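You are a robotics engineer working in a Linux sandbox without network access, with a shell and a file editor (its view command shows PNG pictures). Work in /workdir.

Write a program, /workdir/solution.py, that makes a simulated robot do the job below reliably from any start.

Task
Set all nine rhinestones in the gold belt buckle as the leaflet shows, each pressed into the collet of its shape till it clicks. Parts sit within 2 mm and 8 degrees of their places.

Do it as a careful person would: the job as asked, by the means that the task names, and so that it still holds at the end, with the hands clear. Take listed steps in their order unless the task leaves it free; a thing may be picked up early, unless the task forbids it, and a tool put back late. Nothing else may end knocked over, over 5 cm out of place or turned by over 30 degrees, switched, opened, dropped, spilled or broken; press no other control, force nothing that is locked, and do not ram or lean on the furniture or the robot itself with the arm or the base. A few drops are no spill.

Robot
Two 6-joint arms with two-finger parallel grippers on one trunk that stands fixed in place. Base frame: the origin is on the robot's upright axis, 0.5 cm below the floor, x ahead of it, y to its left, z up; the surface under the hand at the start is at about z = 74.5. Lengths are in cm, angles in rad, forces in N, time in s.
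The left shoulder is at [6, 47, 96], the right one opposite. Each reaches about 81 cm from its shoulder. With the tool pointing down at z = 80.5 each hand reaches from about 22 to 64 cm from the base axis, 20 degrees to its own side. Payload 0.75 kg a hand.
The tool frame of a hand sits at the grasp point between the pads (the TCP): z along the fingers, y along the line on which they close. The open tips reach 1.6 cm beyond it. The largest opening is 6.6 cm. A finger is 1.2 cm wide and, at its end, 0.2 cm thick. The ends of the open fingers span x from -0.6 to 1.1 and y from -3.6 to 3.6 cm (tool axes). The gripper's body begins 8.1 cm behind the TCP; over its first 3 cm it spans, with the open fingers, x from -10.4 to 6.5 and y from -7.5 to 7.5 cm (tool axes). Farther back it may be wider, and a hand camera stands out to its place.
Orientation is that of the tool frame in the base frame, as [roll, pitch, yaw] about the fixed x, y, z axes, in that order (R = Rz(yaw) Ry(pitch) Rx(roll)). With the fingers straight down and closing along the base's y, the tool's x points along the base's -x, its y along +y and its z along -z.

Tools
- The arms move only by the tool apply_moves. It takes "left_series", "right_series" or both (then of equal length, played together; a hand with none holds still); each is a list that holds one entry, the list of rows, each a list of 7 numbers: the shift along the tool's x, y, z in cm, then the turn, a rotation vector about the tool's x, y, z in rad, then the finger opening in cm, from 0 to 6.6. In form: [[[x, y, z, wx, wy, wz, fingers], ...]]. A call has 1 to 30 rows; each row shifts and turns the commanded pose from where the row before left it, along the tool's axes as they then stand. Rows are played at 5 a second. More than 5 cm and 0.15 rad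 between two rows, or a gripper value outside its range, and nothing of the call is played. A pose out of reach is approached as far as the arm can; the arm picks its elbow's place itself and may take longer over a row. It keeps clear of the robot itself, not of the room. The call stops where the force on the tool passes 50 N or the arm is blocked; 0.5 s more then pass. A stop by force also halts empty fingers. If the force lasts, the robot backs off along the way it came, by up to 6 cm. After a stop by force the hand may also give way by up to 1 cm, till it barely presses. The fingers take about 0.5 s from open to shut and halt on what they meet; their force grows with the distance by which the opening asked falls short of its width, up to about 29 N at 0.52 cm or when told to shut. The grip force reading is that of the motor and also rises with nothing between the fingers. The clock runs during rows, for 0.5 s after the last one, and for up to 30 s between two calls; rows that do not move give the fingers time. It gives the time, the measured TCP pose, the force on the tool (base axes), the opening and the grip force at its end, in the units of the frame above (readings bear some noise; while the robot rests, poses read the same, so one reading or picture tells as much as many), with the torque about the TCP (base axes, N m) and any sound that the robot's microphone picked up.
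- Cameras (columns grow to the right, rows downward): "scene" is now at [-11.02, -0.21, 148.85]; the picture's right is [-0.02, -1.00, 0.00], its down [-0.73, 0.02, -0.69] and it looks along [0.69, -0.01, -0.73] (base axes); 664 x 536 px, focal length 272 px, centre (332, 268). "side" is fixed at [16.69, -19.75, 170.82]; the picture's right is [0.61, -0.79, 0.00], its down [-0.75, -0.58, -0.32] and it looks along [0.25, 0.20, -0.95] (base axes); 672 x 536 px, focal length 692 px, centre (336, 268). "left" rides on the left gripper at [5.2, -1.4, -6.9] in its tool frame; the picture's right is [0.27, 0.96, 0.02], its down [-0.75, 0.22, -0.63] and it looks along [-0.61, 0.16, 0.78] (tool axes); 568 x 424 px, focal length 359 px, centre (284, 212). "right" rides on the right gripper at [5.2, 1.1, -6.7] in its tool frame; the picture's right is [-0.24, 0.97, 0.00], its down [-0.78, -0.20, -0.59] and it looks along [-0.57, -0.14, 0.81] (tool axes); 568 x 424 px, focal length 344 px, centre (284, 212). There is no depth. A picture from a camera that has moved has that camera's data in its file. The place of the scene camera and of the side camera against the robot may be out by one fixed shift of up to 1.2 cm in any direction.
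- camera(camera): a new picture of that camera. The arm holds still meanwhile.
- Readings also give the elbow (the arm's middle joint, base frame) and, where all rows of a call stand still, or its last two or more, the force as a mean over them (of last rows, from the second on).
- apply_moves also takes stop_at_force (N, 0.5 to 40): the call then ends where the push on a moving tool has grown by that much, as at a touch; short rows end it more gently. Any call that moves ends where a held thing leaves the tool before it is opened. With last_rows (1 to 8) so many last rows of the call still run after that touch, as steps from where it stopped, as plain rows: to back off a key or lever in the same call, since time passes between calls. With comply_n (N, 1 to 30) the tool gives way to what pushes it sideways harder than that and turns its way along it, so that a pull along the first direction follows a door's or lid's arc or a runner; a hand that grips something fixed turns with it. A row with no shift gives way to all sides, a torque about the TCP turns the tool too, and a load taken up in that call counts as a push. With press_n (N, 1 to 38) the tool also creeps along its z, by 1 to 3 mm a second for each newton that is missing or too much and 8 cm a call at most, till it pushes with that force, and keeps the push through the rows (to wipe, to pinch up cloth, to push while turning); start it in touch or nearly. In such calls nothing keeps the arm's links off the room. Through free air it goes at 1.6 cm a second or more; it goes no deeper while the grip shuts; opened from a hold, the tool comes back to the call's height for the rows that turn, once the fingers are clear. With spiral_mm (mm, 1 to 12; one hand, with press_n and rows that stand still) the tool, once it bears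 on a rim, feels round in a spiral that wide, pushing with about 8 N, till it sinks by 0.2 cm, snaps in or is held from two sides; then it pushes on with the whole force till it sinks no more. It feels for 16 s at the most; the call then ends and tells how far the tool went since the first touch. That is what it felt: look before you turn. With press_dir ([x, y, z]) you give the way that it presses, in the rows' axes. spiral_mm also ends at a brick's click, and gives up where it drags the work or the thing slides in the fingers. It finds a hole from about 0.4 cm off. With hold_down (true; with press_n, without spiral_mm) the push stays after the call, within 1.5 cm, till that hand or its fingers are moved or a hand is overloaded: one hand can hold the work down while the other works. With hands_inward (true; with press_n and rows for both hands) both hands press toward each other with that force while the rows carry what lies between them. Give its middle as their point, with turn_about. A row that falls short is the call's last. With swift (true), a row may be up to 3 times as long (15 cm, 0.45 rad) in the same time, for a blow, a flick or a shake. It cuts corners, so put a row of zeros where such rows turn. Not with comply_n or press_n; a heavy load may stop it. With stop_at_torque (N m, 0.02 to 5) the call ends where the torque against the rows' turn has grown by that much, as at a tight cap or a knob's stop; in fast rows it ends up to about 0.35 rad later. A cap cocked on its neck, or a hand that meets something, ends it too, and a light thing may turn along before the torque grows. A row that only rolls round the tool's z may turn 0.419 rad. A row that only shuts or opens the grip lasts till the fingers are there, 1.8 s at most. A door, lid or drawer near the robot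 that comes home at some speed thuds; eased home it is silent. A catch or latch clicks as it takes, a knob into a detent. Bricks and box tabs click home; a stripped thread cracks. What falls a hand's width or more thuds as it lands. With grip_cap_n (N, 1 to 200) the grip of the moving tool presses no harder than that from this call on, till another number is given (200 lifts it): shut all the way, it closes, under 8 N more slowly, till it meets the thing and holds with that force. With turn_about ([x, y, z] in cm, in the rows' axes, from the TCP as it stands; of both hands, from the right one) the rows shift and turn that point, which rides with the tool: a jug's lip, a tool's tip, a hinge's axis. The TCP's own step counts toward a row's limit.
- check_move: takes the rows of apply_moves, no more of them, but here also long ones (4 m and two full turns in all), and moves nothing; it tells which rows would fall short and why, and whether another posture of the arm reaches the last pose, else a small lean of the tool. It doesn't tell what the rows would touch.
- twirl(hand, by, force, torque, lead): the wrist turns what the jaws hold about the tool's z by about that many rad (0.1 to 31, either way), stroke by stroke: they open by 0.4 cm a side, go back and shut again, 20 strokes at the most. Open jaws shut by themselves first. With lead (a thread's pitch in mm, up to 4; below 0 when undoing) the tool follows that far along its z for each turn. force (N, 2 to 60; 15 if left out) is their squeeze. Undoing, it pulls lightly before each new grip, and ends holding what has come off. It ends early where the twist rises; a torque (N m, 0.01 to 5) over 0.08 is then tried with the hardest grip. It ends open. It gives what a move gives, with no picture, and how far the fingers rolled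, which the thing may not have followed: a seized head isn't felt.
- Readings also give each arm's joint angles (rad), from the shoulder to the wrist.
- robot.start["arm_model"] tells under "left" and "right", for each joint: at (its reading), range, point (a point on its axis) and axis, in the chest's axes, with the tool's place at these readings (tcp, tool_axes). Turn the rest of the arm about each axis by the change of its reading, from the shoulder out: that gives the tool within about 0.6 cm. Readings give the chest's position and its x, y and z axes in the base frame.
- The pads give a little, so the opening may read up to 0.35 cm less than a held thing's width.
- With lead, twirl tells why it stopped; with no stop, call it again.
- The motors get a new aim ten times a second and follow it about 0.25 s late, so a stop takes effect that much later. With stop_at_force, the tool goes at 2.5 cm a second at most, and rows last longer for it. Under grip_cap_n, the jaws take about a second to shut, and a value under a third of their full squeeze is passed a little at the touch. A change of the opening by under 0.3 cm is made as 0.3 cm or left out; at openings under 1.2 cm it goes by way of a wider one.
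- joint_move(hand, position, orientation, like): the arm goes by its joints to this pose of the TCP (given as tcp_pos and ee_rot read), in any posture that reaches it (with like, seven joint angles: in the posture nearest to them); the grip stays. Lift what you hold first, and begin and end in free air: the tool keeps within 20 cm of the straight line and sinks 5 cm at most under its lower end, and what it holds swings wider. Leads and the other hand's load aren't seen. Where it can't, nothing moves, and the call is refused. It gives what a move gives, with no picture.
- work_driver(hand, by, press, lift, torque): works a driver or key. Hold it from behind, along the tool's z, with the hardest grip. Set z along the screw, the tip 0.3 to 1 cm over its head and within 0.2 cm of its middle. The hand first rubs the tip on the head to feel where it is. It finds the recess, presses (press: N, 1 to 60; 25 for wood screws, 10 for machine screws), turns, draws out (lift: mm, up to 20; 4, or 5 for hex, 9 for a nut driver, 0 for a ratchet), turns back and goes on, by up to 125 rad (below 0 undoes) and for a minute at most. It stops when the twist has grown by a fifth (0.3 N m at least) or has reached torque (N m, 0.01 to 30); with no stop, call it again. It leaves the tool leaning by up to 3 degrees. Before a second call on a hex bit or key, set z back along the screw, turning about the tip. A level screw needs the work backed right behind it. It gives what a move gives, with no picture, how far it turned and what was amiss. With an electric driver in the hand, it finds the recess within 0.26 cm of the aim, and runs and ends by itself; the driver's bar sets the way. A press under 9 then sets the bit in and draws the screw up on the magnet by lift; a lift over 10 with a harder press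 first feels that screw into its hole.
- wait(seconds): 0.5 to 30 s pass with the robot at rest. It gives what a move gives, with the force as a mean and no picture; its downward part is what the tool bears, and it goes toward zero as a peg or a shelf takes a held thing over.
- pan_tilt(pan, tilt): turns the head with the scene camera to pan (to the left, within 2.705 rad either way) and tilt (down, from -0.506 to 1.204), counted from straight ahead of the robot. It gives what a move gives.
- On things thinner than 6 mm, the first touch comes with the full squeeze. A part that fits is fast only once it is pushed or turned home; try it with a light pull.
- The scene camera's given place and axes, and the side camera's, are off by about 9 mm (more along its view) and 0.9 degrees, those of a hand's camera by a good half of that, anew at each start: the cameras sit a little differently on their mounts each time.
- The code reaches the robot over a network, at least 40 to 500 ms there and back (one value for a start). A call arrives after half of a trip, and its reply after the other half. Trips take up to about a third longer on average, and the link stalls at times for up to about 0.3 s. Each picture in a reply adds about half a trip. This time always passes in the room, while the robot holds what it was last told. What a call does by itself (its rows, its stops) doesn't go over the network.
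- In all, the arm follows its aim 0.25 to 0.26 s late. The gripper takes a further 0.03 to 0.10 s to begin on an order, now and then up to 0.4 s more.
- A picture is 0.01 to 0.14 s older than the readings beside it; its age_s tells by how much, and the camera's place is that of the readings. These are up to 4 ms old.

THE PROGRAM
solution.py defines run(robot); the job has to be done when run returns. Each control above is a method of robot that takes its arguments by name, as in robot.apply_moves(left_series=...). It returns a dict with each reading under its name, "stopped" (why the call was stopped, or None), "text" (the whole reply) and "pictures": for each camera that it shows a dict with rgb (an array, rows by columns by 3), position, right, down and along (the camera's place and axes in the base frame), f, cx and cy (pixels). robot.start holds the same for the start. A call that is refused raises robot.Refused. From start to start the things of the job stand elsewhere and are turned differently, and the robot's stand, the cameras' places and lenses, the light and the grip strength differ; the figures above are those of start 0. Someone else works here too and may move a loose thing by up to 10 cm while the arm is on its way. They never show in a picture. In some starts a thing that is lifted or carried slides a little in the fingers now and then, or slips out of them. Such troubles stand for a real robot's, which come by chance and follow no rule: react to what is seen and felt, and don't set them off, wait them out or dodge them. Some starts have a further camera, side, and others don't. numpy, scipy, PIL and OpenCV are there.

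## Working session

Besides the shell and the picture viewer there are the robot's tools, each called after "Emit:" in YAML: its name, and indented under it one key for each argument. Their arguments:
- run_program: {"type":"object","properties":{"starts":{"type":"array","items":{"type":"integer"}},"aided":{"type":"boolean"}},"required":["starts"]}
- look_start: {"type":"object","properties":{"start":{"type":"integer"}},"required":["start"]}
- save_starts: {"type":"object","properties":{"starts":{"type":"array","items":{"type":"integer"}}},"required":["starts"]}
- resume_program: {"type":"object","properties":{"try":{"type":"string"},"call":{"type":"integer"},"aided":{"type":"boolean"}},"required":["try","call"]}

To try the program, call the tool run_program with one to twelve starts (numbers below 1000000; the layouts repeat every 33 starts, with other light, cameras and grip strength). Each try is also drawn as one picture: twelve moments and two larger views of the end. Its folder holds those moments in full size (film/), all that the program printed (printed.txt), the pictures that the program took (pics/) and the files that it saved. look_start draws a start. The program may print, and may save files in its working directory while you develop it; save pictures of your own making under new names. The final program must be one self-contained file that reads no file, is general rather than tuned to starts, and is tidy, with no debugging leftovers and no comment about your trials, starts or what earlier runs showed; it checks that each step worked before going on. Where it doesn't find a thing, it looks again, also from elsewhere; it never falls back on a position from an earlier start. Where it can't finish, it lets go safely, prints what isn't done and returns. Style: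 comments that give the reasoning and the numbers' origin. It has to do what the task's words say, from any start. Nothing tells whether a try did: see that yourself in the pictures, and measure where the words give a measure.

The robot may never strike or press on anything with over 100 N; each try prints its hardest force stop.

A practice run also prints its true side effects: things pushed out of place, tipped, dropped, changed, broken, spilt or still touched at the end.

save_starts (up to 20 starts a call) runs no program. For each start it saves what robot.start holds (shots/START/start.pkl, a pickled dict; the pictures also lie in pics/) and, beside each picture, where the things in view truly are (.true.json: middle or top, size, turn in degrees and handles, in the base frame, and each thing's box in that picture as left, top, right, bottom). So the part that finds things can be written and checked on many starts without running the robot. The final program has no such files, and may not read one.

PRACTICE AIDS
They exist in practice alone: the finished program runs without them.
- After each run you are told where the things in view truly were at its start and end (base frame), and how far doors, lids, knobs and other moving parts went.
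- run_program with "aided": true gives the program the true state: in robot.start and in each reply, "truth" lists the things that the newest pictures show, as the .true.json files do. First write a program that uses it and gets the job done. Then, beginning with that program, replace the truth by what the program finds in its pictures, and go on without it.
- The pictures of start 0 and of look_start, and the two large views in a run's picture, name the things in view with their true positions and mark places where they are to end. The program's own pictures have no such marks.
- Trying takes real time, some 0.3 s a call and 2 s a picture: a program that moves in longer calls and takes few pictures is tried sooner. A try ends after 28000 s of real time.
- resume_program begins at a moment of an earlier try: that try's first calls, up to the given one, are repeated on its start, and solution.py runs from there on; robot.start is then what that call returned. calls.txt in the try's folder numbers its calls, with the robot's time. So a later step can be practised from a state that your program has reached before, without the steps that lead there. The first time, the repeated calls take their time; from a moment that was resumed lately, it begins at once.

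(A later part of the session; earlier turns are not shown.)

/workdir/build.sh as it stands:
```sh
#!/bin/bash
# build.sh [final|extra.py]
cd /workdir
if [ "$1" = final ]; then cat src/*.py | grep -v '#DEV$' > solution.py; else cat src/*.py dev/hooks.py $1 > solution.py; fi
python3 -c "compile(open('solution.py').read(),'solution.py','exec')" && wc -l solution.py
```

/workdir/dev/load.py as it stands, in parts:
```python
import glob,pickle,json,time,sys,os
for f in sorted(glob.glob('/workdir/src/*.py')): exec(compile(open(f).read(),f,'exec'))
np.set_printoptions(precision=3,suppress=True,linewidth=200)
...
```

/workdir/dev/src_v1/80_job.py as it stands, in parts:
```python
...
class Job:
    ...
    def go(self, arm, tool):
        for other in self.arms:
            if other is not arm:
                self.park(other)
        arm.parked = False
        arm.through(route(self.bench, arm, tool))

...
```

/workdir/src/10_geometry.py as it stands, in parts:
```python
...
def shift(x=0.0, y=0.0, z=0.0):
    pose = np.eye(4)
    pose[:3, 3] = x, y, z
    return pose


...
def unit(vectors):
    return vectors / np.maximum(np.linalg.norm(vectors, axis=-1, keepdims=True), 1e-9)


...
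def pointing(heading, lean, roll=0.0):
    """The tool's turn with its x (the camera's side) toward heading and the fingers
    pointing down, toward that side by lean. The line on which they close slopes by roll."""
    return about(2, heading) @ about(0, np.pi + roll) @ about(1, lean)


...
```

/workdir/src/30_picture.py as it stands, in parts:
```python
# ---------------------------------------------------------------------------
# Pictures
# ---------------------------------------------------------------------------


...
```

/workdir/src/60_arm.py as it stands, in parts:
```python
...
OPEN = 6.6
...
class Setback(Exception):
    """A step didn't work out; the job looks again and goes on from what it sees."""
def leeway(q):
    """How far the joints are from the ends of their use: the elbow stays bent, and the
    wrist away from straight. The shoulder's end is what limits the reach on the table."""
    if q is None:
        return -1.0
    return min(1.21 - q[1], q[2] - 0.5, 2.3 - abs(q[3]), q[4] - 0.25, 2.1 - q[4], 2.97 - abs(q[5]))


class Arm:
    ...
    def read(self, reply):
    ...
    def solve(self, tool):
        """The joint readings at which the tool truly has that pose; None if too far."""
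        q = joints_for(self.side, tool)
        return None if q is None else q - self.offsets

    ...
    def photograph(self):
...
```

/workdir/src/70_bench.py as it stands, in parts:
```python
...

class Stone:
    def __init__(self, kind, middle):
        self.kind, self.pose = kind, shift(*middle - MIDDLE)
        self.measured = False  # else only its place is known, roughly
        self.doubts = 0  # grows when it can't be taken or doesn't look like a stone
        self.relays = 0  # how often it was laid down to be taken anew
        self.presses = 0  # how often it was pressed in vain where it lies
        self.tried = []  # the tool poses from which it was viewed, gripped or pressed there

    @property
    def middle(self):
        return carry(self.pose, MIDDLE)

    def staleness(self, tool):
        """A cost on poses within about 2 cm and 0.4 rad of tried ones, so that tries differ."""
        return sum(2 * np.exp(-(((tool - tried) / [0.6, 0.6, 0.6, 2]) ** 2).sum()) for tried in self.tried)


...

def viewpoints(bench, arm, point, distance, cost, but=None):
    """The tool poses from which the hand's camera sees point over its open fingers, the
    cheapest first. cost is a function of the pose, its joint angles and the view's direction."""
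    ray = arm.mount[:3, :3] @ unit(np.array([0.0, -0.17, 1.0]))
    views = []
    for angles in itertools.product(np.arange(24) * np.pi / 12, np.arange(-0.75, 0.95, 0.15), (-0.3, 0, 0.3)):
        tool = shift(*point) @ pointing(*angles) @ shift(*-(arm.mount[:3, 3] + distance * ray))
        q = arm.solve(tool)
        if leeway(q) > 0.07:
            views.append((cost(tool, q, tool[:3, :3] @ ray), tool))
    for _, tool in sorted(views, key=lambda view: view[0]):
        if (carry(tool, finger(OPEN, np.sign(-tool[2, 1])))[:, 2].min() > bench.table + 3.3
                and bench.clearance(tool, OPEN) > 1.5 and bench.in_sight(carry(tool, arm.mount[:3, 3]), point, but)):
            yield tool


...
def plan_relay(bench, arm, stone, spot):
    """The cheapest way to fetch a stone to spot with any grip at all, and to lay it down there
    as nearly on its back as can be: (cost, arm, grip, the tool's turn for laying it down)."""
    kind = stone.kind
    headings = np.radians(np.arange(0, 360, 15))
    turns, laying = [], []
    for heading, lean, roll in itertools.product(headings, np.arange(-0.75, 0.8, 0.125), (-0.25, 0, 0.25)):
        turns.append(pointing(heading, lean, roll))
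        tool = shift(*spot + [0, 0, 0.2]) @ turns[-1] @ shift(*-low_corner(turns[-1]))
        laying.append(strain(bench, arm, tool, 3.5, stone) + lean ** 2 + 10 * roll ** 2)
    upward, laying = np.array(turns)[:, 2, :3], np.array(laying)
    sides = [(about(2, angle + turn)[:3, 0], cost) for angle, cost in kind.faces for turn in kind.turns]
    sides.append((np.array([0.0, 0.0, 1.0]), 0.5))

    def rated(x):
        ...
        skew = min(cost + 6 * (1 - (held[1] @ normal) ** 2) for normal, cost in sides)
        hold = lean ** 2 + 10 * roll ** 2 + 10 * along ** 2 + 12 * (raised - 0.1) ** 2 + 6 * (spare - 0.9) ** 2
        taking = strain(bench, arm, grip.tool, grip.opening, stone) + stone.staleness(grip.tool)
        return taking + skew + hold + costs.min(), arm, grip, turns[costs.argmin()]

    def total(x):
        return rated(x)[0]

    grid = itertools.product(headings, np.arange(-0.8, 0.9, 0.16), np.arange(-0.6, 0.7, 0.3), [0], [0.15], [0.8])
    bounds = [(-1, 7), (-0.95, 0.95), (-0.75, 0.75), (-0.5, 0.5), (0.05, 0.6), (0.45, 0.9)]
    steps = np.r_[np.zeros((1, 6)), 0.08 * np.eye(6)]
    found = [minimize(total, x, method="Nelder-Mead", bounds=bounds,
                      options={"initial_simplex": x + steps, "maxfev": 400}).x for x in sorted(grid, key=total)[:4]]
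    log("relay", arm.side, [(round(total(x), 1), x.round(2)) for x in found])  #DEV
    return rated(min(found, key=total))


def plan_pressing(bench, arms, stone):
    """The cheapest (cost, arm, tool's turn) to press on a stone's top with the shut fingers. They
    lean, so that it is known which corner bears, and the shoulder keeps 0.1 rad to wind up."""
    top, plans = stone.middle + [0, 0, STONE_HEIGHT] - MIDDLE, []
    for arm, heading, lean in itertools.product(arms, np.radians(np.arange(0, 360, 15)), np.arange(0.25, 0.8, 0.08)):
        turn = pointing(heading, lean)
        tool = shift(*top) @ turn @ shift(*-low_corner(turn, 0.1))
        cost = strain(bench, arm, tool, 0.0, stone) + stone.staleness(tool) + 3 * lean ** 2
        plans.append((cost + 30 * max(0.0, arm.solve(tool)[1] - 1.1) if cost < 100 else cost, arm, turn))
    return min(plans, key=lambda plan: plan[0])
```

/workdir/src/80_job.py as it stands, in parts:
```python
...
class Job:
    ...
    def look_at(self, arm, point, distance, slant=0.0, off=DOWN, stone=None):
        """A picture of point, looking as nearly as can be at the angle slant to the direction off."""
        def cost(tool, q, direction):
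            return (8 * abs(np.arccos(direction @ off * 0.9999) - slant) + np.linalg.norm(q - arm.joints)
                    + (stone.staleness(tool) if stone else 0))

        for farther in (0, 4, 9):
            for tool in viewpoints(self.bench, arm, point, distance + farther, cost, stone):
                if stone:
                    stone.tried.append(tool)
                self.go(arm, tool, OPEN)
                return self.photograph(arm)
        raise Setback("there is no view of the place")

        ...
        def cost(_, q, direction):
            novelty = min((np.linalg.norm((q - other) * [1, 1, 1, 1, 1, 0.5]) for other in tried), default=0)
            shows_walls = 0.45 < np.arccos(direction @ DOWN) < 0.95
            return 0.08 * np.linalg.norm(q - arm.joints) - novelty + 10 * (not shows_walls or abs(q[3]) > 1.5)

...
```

```bash
cd /workdir && cat > dev/ed.py <<'E'
def sub(f,a,b):
    f='/workdir/'+f; s=open(f).read(); assert s.count(a)==1,(f,a,s.count(a)); open(f,'w').write(s.replace(a,b))
def between(f,a,b,new):
    f='/workdir/'+f; s=open(f).read(); assert s.count(a)==1,(f,a,s.count(a)); i=s.index(a); j=s.index(b,i); open(f,'w').write(s[:i]+new+s[j:])
GEO,SHP,PIC,BUC,STO,ARM,BEN,JOB=['src/'+n+'.py' for n in '10_geometry 20_shapes 30_picture 40_buckle 50_stonefit 60_arm 70_bench 80_job'.split()]
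E
python3 - <<'E'
exec(open('dev/ed.py').read())
between(BEN,"def viewpoints(","    for _, tool in sorted(views",'''def viewpoints(bench, arm, point, distance, cost, but=None):
    """The tool poses from which the hand's camera sees point over its open fingers, from distance or
    a little farther, the cheapest first. cost takes the pose, its joint angles and the view's direction."""
    ray = arm.mount[:3, :3] @ unit(np.array([0.0, -0.17, 1.0]))
    views = []
    for angles in itertools.product(HEADINGS, np.arange(-0.75, 0.95, 0.15), np.arange(-0.6, 0.7, 0.3)):
        aimed = shift(*point) @ pointing(*angles)
        for farther in (0, 3, 7):
            tool = aimed @ shift(*-(arm.mount[:3, 3] + (distance + farther) * ray))
            q = arm.solve(tool)
            if leeway(q) > 0.07:
                views.append((cost(tool, q, tool[:3, :3] @ ray) + 0.25 * farther + angles[2] ** 2, tool))
''')
sub(BEN,"class Stone:","HEADINGS = np.radians(np.arange(0, 360, 15))\n\n\nclass Stone:")
sub(BEN,"# ---------------------------------------------------------------------------\n\n\nHEADINGS","# ---------------------------------------------------------------------------\n\nHEADINGS")
sub(BEN,"    headings = np.radians(np.arange(0, 360, 15))\n","")
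sub(BEN,"in itertools.product(headings, np.arange(-0.75, 0.8","in itertools.product(HEADINGS, np.arange(-0.75, 0.8")
sub(BEN,"grid = itertools.product(headings,","grid = itertools.product(HEADINGS,")
sub(BEN,"itertools.product(arms, np.radians(np.arange(0, 360, 15)),","itertools.product(arms, HEADINGS,")
between(JOB,"        for farther in (0, 4, 9):","        raise Setback(\"there is no view",'''        for tool in viewpoints(self.bench, arm, point, distance, cost, stone):
            if stone:
                stone.tried.append(tool)
            self.go(arm, tool, OPEN)
            return self.photograph(arm)
''')
sub(JOB,"- slant) + np.linalg.norm(q - arm.joints)","- slant) + 0.5 * np.linalg.norm(q - arm.joints)")
E
(python3 dev/feas.py 1 2 3 4 5 6 7 8 9 10 > /tmp/f1.txt 2>&1 & python3 dev/feas.py 11 12 13 14 15 16 17 18 19 > /tmp/f2.txt 2>&1; wait); cat /tmp/f1.txt /tmp/f2.txt | grep -v direct | cut -c1-100 | grep -v press
```

```text
1
2
3
4
5
6
7
8
9
10
11
12
13
14
15
16
17
18
19
```

```bash
cd /workdir && head -12 /tmp/f1.txt | cut -c1-150; ./build.sh
```

```text
1
    [47.  1.] press [0.2, 0.2, 0.2, 0.2, 0.2, 0.2, 0.2, 0.3, 0.2] 6s
2
    [43.  0.] press [0.2, 0.2, 0.2, 0.2, 0.2, 0.2, 0.2, 0.2, 0.2] 7s
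3
    [50.  2.] press [0.2, 0.3, 0.2, 0.2, 0.2, 0.2, 0.2, 0.3, 0.7] 11s
    square green[ 63. -21.] direct 119.9 relay 0.3 right roll 0 lean -21 gap 0.95 room 0.22 spare 0.90 tip [0.  0.  0.1] 2s then 0.1
    pointed purple[60.  0.] direct 54.3 relay 4.9 left roll 16 lean 32 gap 0.22 room 0.00 spare 0.90 tip [-0.083  0.025  0.565] 3s then 0.2
4
    [50.  7.] press [0.2, 0.2, 0.2, 0.2, 0.3, 0.2, 0.2, 0.2, 0.2] 13s
    pointed purple[54. -4.] direct 7.8 relay 1.9 right roll -4 lean 33 gap 0.16 room 0.15 spare 0.76 tip [-0.149 -0.155  0.156] 3s then 0.0
    round pink[59.  5.] direct 3.9 relay 1.2 left roll -3 lean -28 gap 0.24 room 0.06 spare 0.90 tip [-0.016  0.008  0.167] 3s then 0.0
1516 solution.py
```

Emit:
run_program:
  starts: [3,7,16,8]
  aided: true

```text
start 3: the program ran to its end; ended at 2294 s after 919 calls; force stops 0; side effects: none; picture: runs/016_start3/film.png
truly, at the start (base frame, cm): oblong red rhinestone middle [39.9, 11.7, 73.8], turned -74.0 degrees; square green rhinestone middle [62.7, -21.3, 73.8], turned -163.0 degrees; square green rhinestone middle [37.5, -6.1, 73.8], turned -159.0 degrees; pointed purple rhinestone middle [60.1, 0.5, 73.8], turned -18.0 degrees; pointed purple rhinestone middle [41.5, 6.2, 73.8], turned 17.0 degrees; round pink rhinestone middle [37.4, 0.2, 73.8], turned 1.0 degrees; round pink rhinestone middle [53.5, -12.9, 74.9], turned -164.0 degrees; round pink rhinestone middle [44.7, -26.2, 73.8], turned -158.0 degrees; round pink rhinestone middle [31.2, -5.6, 73.8], turned -30.0 degrees; gold belt buckle middle [50.3, 2.1, 75.9], turned -84.0 degrees; stone board middle [50.7, 19.9, 73.7], turned -95.0 degrees; stone board middle [55.0, -15.0, 73.7], turned -84.0 degrees; faceted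 pink bead middle [43.8, -38.7, 74.9], turned -130.0 degrees; round cream bead middle [40.5, -42.5, 74.8], turned -130.0 degrees; bead board middle [45.9, -43.7, 73.7], turned -130.0 degrees; gold spacer bead middle [44.2, -45.6, 74.6], turned -130.0 degrees
truly, at the end (base frame, cm): oblong red rhinestone middle [50.3, 2.1, 76.5], turned -84.0 degrees; square green rhinestone middle [49.9, 5.7, 76.5], turned -84.0 degrees; square green rhinestone middle [50.6, -1.4, 76.5], turned -84.0 degrees; pointed purple rhinestone middle [64.3, -0.8, 73.8], turned -150.0 degrees; pointed purple rhinestone middle [49.6, 8.7, 76.5], turned -83.0 degrees; round pink rhinestone middle [53.3, 4.5, 76.5], turned -84.0 degrees; round pink rhinestone middle [46.8, 3.8, 76.5], turned -84.0 degrees; round pink rhinestone middle [53.7, 0.4, 76.5], turned -54.0 degrees; round pink rhinestone middle [47.2, -0.2, 76.5], turned 95.0 degrees; round cream bead middle [40.5, -42.5, 74.8], turned -130.0 degrees; faceted pink bead middle [43.8, -38.7, 74.9], turned -130.0 degrees; gold spacer bead middle [44.2, -45.6, 74.6], turned -130.0 degrees; gold spacer bead middle [47.5, -41.8, 74.6], turned -130.0 degrees; bead board middle [45.9, -43.7, 73.7], turned -130.0 degrees; faceted blue bead middle [47.9, -48.7, 74.9], turned -130.0 degrees; red barrel bead middle [51.2, -44.9, 75.2], turned -130.0 degrees
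Trying again: the fingers didn't shut on the stone
Trying again: the pointed purple stone isn't where it was
Trying again: a finger met something beside the stone
Trying again: the fingers didn't shut on the stone
Trying again: the fingers didn't shut on the stone
Trying again: the fingers didn't shut on the stone
Trying again: the fingers didn't shut on the stone
Trying again: a finger met something beside the stone
Trying again: the fingers didn't shut on the stone
Trying again: a finger met something beside the stone
Trying again: the fingers didn't shut on the stone
Trying again: a finger met something beside the stone
Trying again: the pointed purple stone isn't where it was
Trying again: the left arm stopped: stopped in row 5 (left hand): the held thing left the tool; the commanded pose is now the measured one
Trying again: the fingers didn't shut on the stone
Not done: 1 of the pointed purple stones

start 7: the program ran to its end; ended at 3178 s after 1255 calls; force stops 0; side effects: none; picture: runs/016_start7/film.png
truly, at the start (base frame, cm): oblong red rhinestone middle [47.2, 38.5, 74.4], turned -120.0 degrees; square green rhinestone middle [35.7, 0.1, 74.4], turned 59.0 degrees; square green rhinestone middle [47.3, -7.3, 75.3], turned -62.0 degrees; pointed purple rhinestone middle [52.8, -15.6, 74.4], turned -20.0 degrees; pointed purple rhinestone middle [40.8, -6.7, 75.3], turned -85.0 degrees; round pink rhinestone middle [27.2, 13.9, 74.4], turned 25.0 degrees; round pink rhinestone middle [44.4, 27.4, 74.4], turned 3.0 degrees; round pink rhinestone middle [30.0, 23.2, 75.3], turned -159.0 degrees; round pink rhinestone middle [33.5, -17.8, 74.4], turned 114.0 degrees; stone board middle [46.7, -8.0, 74.2], turned 100.0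 degrees; gold belt buckle middle [43.7, 11.4, 76.5], turned -79.0 degrees; red barrel bead middle [44.8, -27.4, 75.8], turned -51.0 degrees; stone board middle [33.5, 27.4, 74.2], turned 106.0 degrees; gold spacer bead middle [40.9, -30.5, 75.2], turned -51.0 degrees; faceted pink bead middle [37.1, -33.7, 75.6], turned -51.0 degrees; faceted blue bead middle [48.1, -31.4, 75.6], turned -51.0 degrees
truly, at the end (base frame, cm): oblong red rhinestone middle [43.1, 8.5, 77.6], turned -107.0 degrees; square green rhinestone middle [45.9, 7.8, 77.5], turned 136.0 degrees; square green rhinestone middle [33.6, 5.6, 74.4], turned -89.0 degrees; pointed purple rhinestone middle [28.8, 8.0, 74.4], turned 101.0 degrees; pointed purple rhinestone middle [42.3, 18.0, 76.8], turned 100.0 degrees; round pink rhinestone middle [27.2, 13.9, 74.4], turned 25.0 degrees; round pink rhinestone middle [31.6, 13.5, 74.4], turned -18.0 degrees; round pink rhinestone middle [30.0, 23.2, 75.3], turned -159.0 degrees; round pink rhinestone middle [33.5, -17.8, 74.4], turned 114.0 degrees; faceted pink bead middle [37.1, -33.7, 75.6], turned -51.0 degrees; round cream bead middle [40.3, -37.7, 75.4], turned -51.0 degrees; gold spacer bead middle [40.9, -30.5, 75.2], turned -51.0 degrees; gold spacer bead middle [44.2, -34.5, 75.2], turned -51.0 degrees; bead board middle [42.6, -32.5, 74.3], turned -51.0 degrees; stone board middle [33.5, 27.4, 74.2], turned 106.0 degrees; bare gold stem middle [52.6, -45.9, 82.2], turned -79.0 degrees
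Trying again: what looked like a square green stone shows another shape
Trying again: what looked like a square green stone shows another shape
Trying again: the pointed purple stone didn't click
Trying again: the pointed purple stone didn't click
Trying again: the pointed purple stone didn't click
Trying again: the pointed purple stone didn't click
Trying again: the pointed purple stone didn't click
Trying again: the pointed purple stone didn't click
Trying again: the fingers didn't shut on the stone
Trying again: the fingers didn't shut on the stone
Not done: 1 of the square green stones
Not done: 2 of the pointed purple stones
Not done: 4 of the round pink stones

start 16: the program ran to its end; ended at 1913 s after 882 calls; force stops 1, the hardest at 52 N; side effects: none; picture: runs/016_start16/film.png
truly, at the start (base frame, cm): oblong red rhinestone middle [36.0, 4.0, 74.3], turned -167.0 degrees; square green rhinestone middle [39.7, -9.9, 74.3], turned -71.0 degrees; square green rhinestone middle [41.7, -2.0, 74.3], turned -125.0 degrees; pointed purple rhinestone middle [55.9, 14.3, 74.3], turned -53.0 degrees; pointed purple rhinestone middle [34.5, -11.8, 74.3], turned 101.0 degrees; round pink rhinestone middle [58.3, -0.6, 74.3], turned 129.0 degrees; round pink rhinestone middle [37.2, -2.6, 74.3], turned 34.0 degrees; round pink rhinestone middle [55.2, -13.9, 75.3], turned -139.0 degrees; round pink rhinestone middle [36.4, -6.7, 74.3], turned 116.0 degrees; faceted pink bead middle [44.5, -36.2, 75.4], turned -116.0 degrees; stone board middle [51.5, -14.7, 74.1], turned -86.0 degrees; round cream bead middle [42.3, -40.9, 75.3], turned -116.0 degrees; gold spacer bead middle [49.0, -38.4, 75.1], turned -116.0 degrees; bead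 board middle [47.9, -40.7, 74.1], turned -116.0 degrees; gold spacer bead middle [46.8, -43.1, 75.1], turned -116.0 degrees; faceted blue bead middle [51.3, -45.2, 75.4], turned -116.0 degrees
truly, at the end (base frame, cm): oblong red rhinestone middle [33.8, -1.5, 75.3], turned 87.0 degrees; square green rhinestone middle [33.6, -5.2, 75.5], turned -3.0 degrees; square green rhinestone middle [34.0, 2.1, 75.1], turned -3.0 degrees; pointed purple rhinestone middle [34.1, 5.3, 74.9], turned -92.0 degrees; pointed purple rhinestone middle [33.4, -8.3, 75.7], turned 87.0 degrees; round pink rhinestone middle [30.5, 0.7, 74.8], turned 121.0 degrees; round pink rhinestone middle [52.0, 6.4, 76.7], turned -113.0 degrees; round pink rhinestone middle [55.2, -13.9, 75.3], turned -139.0 degrees; round pink rhinestone middle [36.5, -6.8, 74.3], turned 115.0 degrees; round cream bead middle [42.3, -40.9, 75.3], turned -116.0 degrees; faceted pink bead middle [44.5, -36.2, 75.4], turned -116.0 degrees; gold spacer bead middle [46.8, -43.1, 75.1], turned -116.0 degrees; gold spacer bead middle [49.0, -38.4, 75.1], turned -116.0 degrees; bead board middle [47.9, -40.7, 74.1], turned -116.0 degrees; faceted blue bead middle [51.3, -45.2, 75.4], turned -116.0 degrees; red barrel bead middle [53.5, -40.5, 75.7], turned -116.0 degrees
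Trying again: the pointed purple stone didn't click
Trying again: the round pink stone didn't click
Trying again: the round pink stone didn't click
Trying again: the round pink stone didn't click
Trying again: the left arm stopped: stopped in row 2 (left hand): the force on the tool passed its limit at 52 N (the readings are from after the stop); the commanded pose is now the measured one
Trying again: the round pink stone isn't where it was
Not done: 3 of the round pink stones

start 8: the program ran to its end; ended at 2108 s after 814 calls; force stops 0; side effects: none; picture: runs/016_start8/film.png
truly, at the start (base frame, cm): oblong red rhinestone middle [50.6, 19.4, 75.6], turned 0.0 degrees; square green rhinestone middle [56.9, 2.8, 75.2], turned -82.0 degrees; square green rhinestone middle [27.4, 4.9, 75.2], turned 38.0 degrees; pointed purple rhinestone middle [34.8, -2.7, 75.2], turned -68.0 degrees; pointed purple rhinestone middle [30.7, 0.8, 75.2], turned -120.0 degrees; round pink rhinestone middle [59.3, 20.0, 75.2], turned -85.0 degrees; round pink rhinestone middle [42.0, 7.4, 76.2], turned -31.0 degrees; round pink rhinestone middle [57.5, -13.4, 75.2], turned -145.0 degrees; round pink rhinestone middle [59.7, -20.8, 75.2], turned 5.0 degrees; stone board middle [44.0, 12.3, 75.1], turned -87.0 degrees; gold belt buckle middle [48.5, -4.6, 77.2], turned -85.0 degrees; stone board middle [46.5, -28.2, 75.1], turned -114.0 degrees; red barrel bead middle [47.5, -42.1, 76.5], turned -43.0 degrees; gold spacer bead middle [44.2, -45.7, 76.0], turned -43.0 degrees; leaflet middle [74.3, -8.9, 87.0], turned -83.0 degrees
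truly, at the end (base frame, cm): oblong red rhinestone middle [48.5, -4.6, 77.8], turned -84.0 degrees; square green rhinestone middle [48.8, -8.1, 77.8], turned -174.0 degrees; square green rhinestone middle [48.1, -1.1, 77.8], turned -85.0 degrees; pointed purple rhinestone middle [49.1, -11.1, 77.8], turned -85.0 degrees; pointed purple rhinestone middle [47.8, 1.9, 77.8], turned 95.0 degrees; round pink rhinestone middle [51.5, -2.3, 77.8], turned 137.0 degrees; round pink rhinestone middle [45.5, -6.9, 77.8], turned -88.0 degrees; round pink rhinestone middle [45.1, -3.0, 77.8], turned -174.0 degrees; round pink rhinestone middle [51.9, -6.3, 77.8], turned 156.0 degrees; faceted pink bead middle [40.9, -49.2, 76.3], turned -43.0 degrees; gold spacer bead middle [44.2, -45.7, 76.0], turned -43.0 degrees; red barrel bead middle [47.5, -42.1, 76.5], turned -43.0 degrees; round cream bead middle [44.6, -52.7, 76.2], turned -43.0 degrees; bead board middle [46.1, -47.4, 75.0], turned -43.0 degrees; gold spacer bead middle [47.9, -49.1, 76.0], turned -43.0 degrees; faceted blue bead middle [51.2, -45.6, 76.3], turned -43.0 degrees
```

```bash
cd /workdir; grep -vE "settle|  press |fit_buckle|lying|moved in|slid |calibrated|noted" runs/016_start7/log.txt | cut -c1-170 | head -90
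```

```text
[8] bench [42.6  11.26 76.7 ] [14.115  4.03  -2.7  ] -95.117
[32] arm right [ 0.    -0.38   0.352  0.767  1.077 -0.722] [ 5.773  0.745 -6.268]
[58] arm left [-0.328  0.219 -0.426  0.121  1.316  0.313] [ 5.268 -0.199 -6.143]
[84] == advance oblong red [46.823 38.271 74.596] t 254.6
[90] measure oblong red [46.88 38.35 74.48] tilt 0.0 misfit 0.381 | err [-0.32 -0.15  0.08] -0.1 true tilt 0
[90] direct 0.025 left (0, 0) lean 6.0
[95] before oblong red [46.85 38.36 74.47] tilt 0.0 misfit 0.908 | err [-0.35 -0.14  0.07] 0.0 true tilt 0
[97] gripped 2.94 3.039 [ 0.009 -0.026 -0.054] [-3.14  0.56  0.98] [-0.26   0.568  1.854  0.154  0.68   1.707]
[101] held oblong red [43.29 11.37 78.31] tilt 0.3 misfit 1.332 | err [-0.41 -0.13  0.01] -0.8 true tilt 0
[105] landed [ 0.024 -0.04   0.037] [-5.1   4.19  2.13]
[106]   TRUE [0.44 0.1  0.28] yaw 0.5 tilt 1 [76.6, 77.9]
[108] == advance oblong red [43.283 11.259 77.2  ] t 315.9
[112] measure oblong red [43.19 11.21 77.24] tilt 0.0 misfit 0.458 | err [-0.41 -0.19  0.04] 0.5 true tilt 0
[112] in collet 0.047 -0.033 0.213 [179.827   0.   ]
[112] pressing left 0.188 14.324
[125] TEXT heard: snap
[126] CLICK oblong red (0, 0)
[128]   TRUE [ 0.37  0.15 -0.02] yaw 0.4 tilt 0 [76.4, 77.7]
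[128] == advance square green [35.318  0.152 74.596] t 356.6
[132] PRINT Trying again: what looked like a square green stone shows another shape
[132] == advance square green [46.605 -7.69  74.596] t 365.4
[138] measure square green [46.91 -7.44 75.38] tilt 0.0 misfit 0.208 | err [-0.39 -0.14  0.08] -0.3 true tilt 0
[144] measure square green [46.88 -7.44 75.21] tilt 0.0 misfit 0.306 | err [-0.42 -0.14 -0.09] -0.6 true tilt 0
[144] direct 0.908 left (-3.519, 0) lean 36.0
[148] before square green [46.86 -7.42 75.23] tilt 0.0 misfit 0.233 | err [-0.44 -0.12 -0.07] -0.3 true tilt 0
[152] gripped 1.6 1.711 [ 0.027 -0.002  0.036] [-1.93  2.12  1.23] [-0.885  1.038  1.005 -0.245  0.469 -2.771]
[159] held square green [42.56 14.72 78.17] tilt 0.2 misfit 0.152 | err [-0.44 -0.08 -0.03] -0.5 true tilt 1
[163] landed [ 0.039 -0.049 -0.029] [-2.28  2.43  1.83]
[164]   TRUE [0.42 0.03 0.18] yaw 0.5 tilt 1 [76.6, 77.9]
[166] == advance square green [42.615 14.716 77.139] t 463.7
[170] measure square green [42.59 14.67 77.17] tilt 0.0 misfit 0.541 | err [-0.41 -0.13 -0.03] -4.1 true tilt 0
[170] in collet 0.003 -0.041 0.144 [-93.754   0.   ]
[170] pressing left 0.188 14.324
[184] TEXT heard: snap
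[185] CLICK square green (-3.519, 0)
[187]   TRUE [ 0.38  0.14 -0.02] yaw 0.5 tilt 0 [76.4, 77.7]
[187] == advance square green [33.075  6.112 74.596] t 507.8
[191] measure square green [33.    5.98 74.33] tilt 0.0 misfit 0.203 | err [-0.4  -0.02 -0.07] -0.4 true tilt 0
[191] direct 0.025 left (3.519, 0) lean 6.0
[194] before square green [32.96  5.98 74.31] tilt 0.0 misfit 0.646 | err [-0.44 -0.02 -0.09] -0.3 true tilt 0
[197] gripped 1.6 1.711 [-0.017  0.025 -0.069] [-2.61  3.68  1.47] [-1.024  0.805  1.374  0.096  1.009  0.872]
[201] held square green [43.87  7.77 78.2 ] tilt 0.3 misfit 0.442 | err [-0.43 -0.13 -0.  ] -0.6 true tilt 0
[205] landed [-0.026 -0.083  0.01 ] [-3.43  2.97  2.63]
[206]   TRUE [0.4  0.09 0.28] yaw 0.4 tilt 1 [76.6, 77.9]
[208] == advance square green [43.879  7.731 77.176] t 556.9
[212] measure square green [43.83  7.67 77.13] tilt 30.6 misfit 0.197 | err [-0.47 -0.23 -0.07] -7.0 true tilt 0
[212] in collet 0.124 -0.078 0.12 [-95.584  30.649]
[212] relay left [(np.float64(7.6), array([ 4.72,  0.46, -0.  ,  0.  ,  0.1 ,  0.89])), (np.float64(7.7), array([ 4.74, -0.  ,  0.  ,  0.  ,  0.1 ,  0.9 ])), (np.float64(
[212] relay right [(np.float64(9.1), array([ 1.52,  0.54, -0.  , -0.01,  0.1 ,  0.89])), (np.float64(9.0), array([ 4.63, -0.57, -0.  ,  0.01,  0.1 ,  0.9 ])), (np.float64
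[218] before square green [43.87  7.8  77.13] tilt 30.6 misfit 1.636 | err [-0.43 -0.1  -0.07] -6.5 true tilt 0
[220] gripped 2.19 2.101 [0.167 0.06  0.109] [-3.71  2.59  2.88] [-0.662  0.733  1.498 -0.575  0.678 -1.848]
[227] == advance square green [30.42   8.812 74.668] t 613.8
[231] measure square green [29.73  8.8  74.33] tilt 0.0 misfit 0.227 | err [-0.37 -0.   -0.07] 0.6 true tilt 0
[231] direct 0.025 left (3.519, 0) lean 6.0
[236] before square green [29.73  8.77 74.33] tilt 0.0 misfit 0.578 | err [-0.37 -0.03 -0.07] 0.3 true tilt 0
[239] gripped 1.6 1.711 [ 0.09  -0.007  0.021] [-1.87  2.16  1.96] [-0.963  0.694  1.597 -0.112  0.896 -0.888]
[243] held square green [43.76  7.68 78.23] tilt 0.3 misfit 0.458 | err [-0.44 -0.12  0.03] 0.1 true tilt 1
[247] landed [-0.024 -0.05  -0.052] [-3.71  4.05  1.43]
[248]   TRUE [0.39 0.1  0.18] yaw 0.6 tilt 1 [76.6, 77.8]
[250] == advance square green [43.893  7.853 77.112] t 671.0
[254] measure square green [43.81  7.76 77.09] tilt 22.2 misfit 0.217 | err [-0.49 -0.24 -0.11] -4.6 true tilt 0
[254] in collet 0.1 -0.105 0.072 [86.064 22.219]
[254] relay left [(np.float64(7.6), array([ 4.79, -0.  ,  0.  ,  0.  ,  0.1 ,  0.9 ])), (np.float64(7.6), array([ 1.64,  0.  , -0.  , -0.  ,  0.1 ,  0.9 ])), (np.float64(
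[254] relay right [(np.float64(8.5), array([ 1.51,  0.57,  0.  , -0.01,  0.1 ,  0.9 ])), (np.float64(8.5), array([ 1.51,  0.57, -0.  , -0.01,  0.1 ,  0.9 ])), (np.float64
[257] before square green [43.94  7.86 77.08] tilt 22.2 misfit 1.429 | err [-0.36 -0.14 -0.12] -5.6 true tilt 0
[259] gripped 2.2 1.985 [ 0.111 -0.016  0.019] [-2.81  2.54  1.74] [-0.801  0.902  1.077 -0.004  1.144  0.677]
[265] == advance square green [30.444  8.903 74.921] t 709.8
[269] measure square green [30.61  9.08 74.31] tilt 0.0 misfit 0.323 | err [-0.39 -0.02 -0.09] -0.4 true tilt 0
[269] direct 0.025 left (3.519, 0) lean 6.0
[274] before square green [30.62  9.08 74.32] tilt 0.0 misfit 0.493 | err [-0.38 -0.02 -0.08] -0.5 true tilt 0
[276] gripped 1.6 1.711 [-0.054 -0.032  0.037] [-2.3   2.87  1.11] [-0.936  0.655  1.677 -0.148  0.783 -1.617]
[281] held square green [43.94  7.86 78.22] tilt 0.1 misfit 0.918 | err [-0.46 -0.14 -0.08] -0.4 true tilt 0
[288] landed [ 0.125 -0.074  0.461] [-7.74  7.97 15.71]
[289]   TRUE [0.51 0.14 0.78] yaw -0.4 tilt 4 [77.1, 78.5]
[291] == advance square green [44.015  7.784 77.623] t 772.7
[295] measure square green [44.39  7.97 77.55] tilt 22.7 misfit 0.264 | err [-0.41 -0.13 -0.05] 2.3 true tilt 22
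[295] in collet -0.008 0.49 0.53 [92.948 22.717]
[295] relay left [(np.float64(0.4), array([ 3.47, -0.  ,  0.01, -0.  ,  0.1 ,  0.89])), (np.float64(0.4), array([ 0.33,  0.  , -0.01, -0.  ,  0.1 ,  0.9 ])), (np.float64(
[295] relay right [(np.float64(1.6), array([ 0.44,  0.58,  0.  , -0.01,  0.1 ,  0.9 ])), (np.float64(1.7), array([ 3.59, -0.61, -0.  ,  0.01,  0.1 ,  0.9 ])), (np.float64
[299] before square green [44.34  8.   77.55] tilt 22.7 misfit 0.524 | err [-0.46 -0.1  -0.05] 1.4 true tilt 22
[303] gripped 1.61 1.89 [-0.021  0.045 -0.027] [-4.06  3.76  0.71] [-0.792  0.869  1.127 -0.01   1.111  2.026]
[310] == advance square green [41.498 13.383 76.963] t 821.1
[314] measure square green [41.64 13.36 77.48] tilt 0.0 misfit 0.473 | err [-0.46 -0.14 -0.02] -1.2 true tilt 6
[314] direct 1.207 left (3.519, 0) lean 24.0
[318] before square green [41.67 13.39 77.48] tilt 0.0 misfit 0.41 | err [-0.43 -0.11 -0.02] -0.7 true tilt 6
[321] TEXT heard: pop
[321] gripped 1.6 1.711 [ 0.1   -0.051  0.25 ] [-3.42  4.21  3.05] [-0.9    0.852  1.208  0.363  1.307  0.888]
[325] held square green [43.8   7.84 78.13] tilt 0.1 misfit 0.512 | err [-0.5  -0.16 -0.27] -0.8 true tilt 3
[327] landed [ 0.127 -0.105  0.348] [-4.63  5.31  6.03]
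[328]   TRUE [0.61 0.04 0.78] yaw 0.6 tilt 4 [77.1, 78.5]
```

```bash
cd /workdir && ls && wc -l src/*.py && cat build.sh && cat dev/hooks.py
```

```text
build.sh
dev
pics
runs
shots
solution.py
src
start0
  112 src/10_geometry.py
  101 src/20_shapes.py
   73 src/30_picture.py
  126 src/40_buckle.py
  119 src/50_stonefit.py
  243 src/60_arm.py
  239 src/70_bench.py
  435 src/80_job.py
 1448 total
#!/bin/bash
# build.sh [final|extra.py]
cd /workdir
if [ "$1" = final ]; then cat src/*.py | grep -v '#DEV$' > solution.py; else cat src/*.py dev/hooks.py $1 > solution.py; fi
python3 -c "compile(open('solution.py').read(),'solution.py','exec')" && wc -l solution.py


# ===== development hooks =====
import pickle as _pk, builtins as _bi, traceback as _tb, time as _time
np.set_printoptions(precision=3, suppress=True, linewidth=250)
_S = dict(lines=[], truth={}, t=0, orders=[], photos=[], fits=[], tiles=[], calls=0)
def log(*a):
    _S['lines'].append(f"[{_S['calls']}] " + ' '.join(str(round(float(v), 3) if isinstance(v, (float, np.floating)) else v) for v in a))
def print(*a):
    log('PRINT', *a); _bi.print(*a)
def _truth(r):
    if r.get('truth'):
        _S['stones'] = [t for t in r['truth'] if 'rhinestone' in t['name']] or _S.get('stones', [])
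        for t in r['truth']: _S['truth'][t['name']] = t
def dev_read(arm, r):
    _S['t'] = r['t']; _truth(r)
    extra = [l for l in r['text'].split('\n') if l.strip() and not l.startswith(('t:', 'left_', 'right_', 'chest', 'head', 'truth', 'left joints', 'right joints'))]
    if extra and _S['calls'] > 2: log('TEXT', ' | '.join(extra)[:300])
def dev_order(arm, angles):
    _S['orders'].append((_S['calls'], arm.side, np.array(angles), arm.joints, arm.force))
def dev_photo(arm, p, data):
    p.call = _S['calls']
    _S['photos'].append(dict(call=p.call, side=arm.side, pose=p.pose, tool=arm.tool, joints=arm.joints, opening=arm.opening, cast=np.median(arm.casts, axis=0), data={k: v for k, v in data.items() if k != 'rgb'}, stones=_S.get('stones')))
def _near(kind, pt):
    c = [t for t in _S.get('stones', []) if kind.name in t['name']]
    return min(c, key=lambda t: np.linalg.norm(np.array(t['centre']) - pt)) if c else None
def _tile(pic, kind, pose, scale, o, text):
    uv = pic.project(carry(pose, MIDDLE)); w = pic.pixels_per_cm(pose[:3, 3]) * 2.3; N = 190; sc = N / (2 * w)
    im = cv2.warpAffine((255 * (pic.rgb.clip(0, 255) / 255) ** .7).astype(np.uint8), np.array([[1 / sc, 0, uv[0] - w], [0, 1 / sc, uv[1] - w]]), (N, N), flags=cv2.INTER_CUBIC | cv2.WARP_INVERSE_MAP)
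    if o is not None:
        cv2.polylines(im, [cv2.convexHull(((pic.project(carry(pose, kind.corners * scale)) - uv + w) * sc * 16).astype(np.int32))], True, (0, 255, 255), 1, cv2.LINE_AA, 4)
        for q in (o - uv + w) * sc: cv2.circle(im, tuple(int(v * 16) for v in q), 12, (255, 255, 255), -1, cv2.LINE_AA, 4)
    cv2.putText(im, f'{pic.call} {text}', (2, 12), 0, .45, (0, 255, 0), 1); _S['tiles'].append(im)
def dev_fit(job, tag, kind, pose, sights, misfit):
    m = carry(pose, [0, 0, .61]); t = _near(kind, m); per = 360 / len(kind.turns)
    log(tag, kind.name, m.round(2), 'tilt', round(np.degrees(tilt_of(pose)), 1), 'misfit', misfit, *(['| err', (m - t['centre']).round(2), round((np.degrees(yaw_of(pose)) - t['yaw'] + per / 2) % per - per / 2, 1), 'true tilt', t['tilt']] if t else []))
    _S['fits'].append(dict(tag=tag, kind=kind.name, pose=pose, sights=[(p.call, o) for p, o in sights], truth=t, scale=job.bench.scale, misfit=misfit))
    for p, o in sights: _tile(p, kind, pose, job.bench.scale, o, f'{tag} {misfit:.2f}')
def dev_truth(job, arm, stone, seat):
    if 'stones' not in _S: return
    p = arm.photograph(); t = _near(stone.kind, seat[:3, 3]); per = 360 / len(stone.kind.turns)
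    log('  TRUE', (np.array(t['centre']) - carry(seat, [0, 0, .61])).round(2), 'yaw', round((t['yaw'] - np.degrees(yaw_of(seat)) + per / 2) % per - per / 2, 1), 'tilt', t['tilt'], t['foot_top_z'])
    _tile(p, stone.kind, seat, 1, None, 'check')
class _Robot:
    def __init__(s, r): s._r = r; s.start = r.start; s.Refused = r.Refused
    def __getattr__(s, n):
        def f(**k):
            _S['calls'] += 1; r = getattr(s._r, n)(**k); _truth(r); return r
        return f
_run = run
_init = Job.__init__
def _keep(s, robot): _S['job'] = s; _init(s, robot)
Job.__init__ = _keep
def run(robot):
    t0 = _time.process_time()
    try: _run(_Robot(robot))
    except Exception: log(_tb.format_exc()); raise
    finally:
        log('END t', _S['t'], 'cpu', _time.process_time() - t0)
        open('log.txt', 'w').write('\n'.join(_S['lines']) + '\n')
        j = _S['job']; b = j.bench
        _pk.dump(dict(orders=_S['orders'], photos=_S['photos'], fits=_S['fits'], truth=_S['truth'], arms={a.side: (a.offsets, a.mount, a.given_mount) for a in j.arms}, bench=b and (b.buckle, b.scale, b.leaflet)), open('log.pkl', 'wb'))
        T = _S['tiles']
        for k in range(0, len(T), 48):
            t = T[k:k + 48]; t += [t[0] * 0] * (-len(t) % 8)
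            cv2.imwrite(f'tiles{k // 48}.png', np.vstack([np.hstack(t[i:i + 8]) for i in range(0, len(t), 8)])[:, :, ::-1])
def dev_sight(picture, stone, outline):
    if len(outline) < 12: _tile(picture, stone.kind, stone.pose, 1, None, 'NOT SEEN')
```

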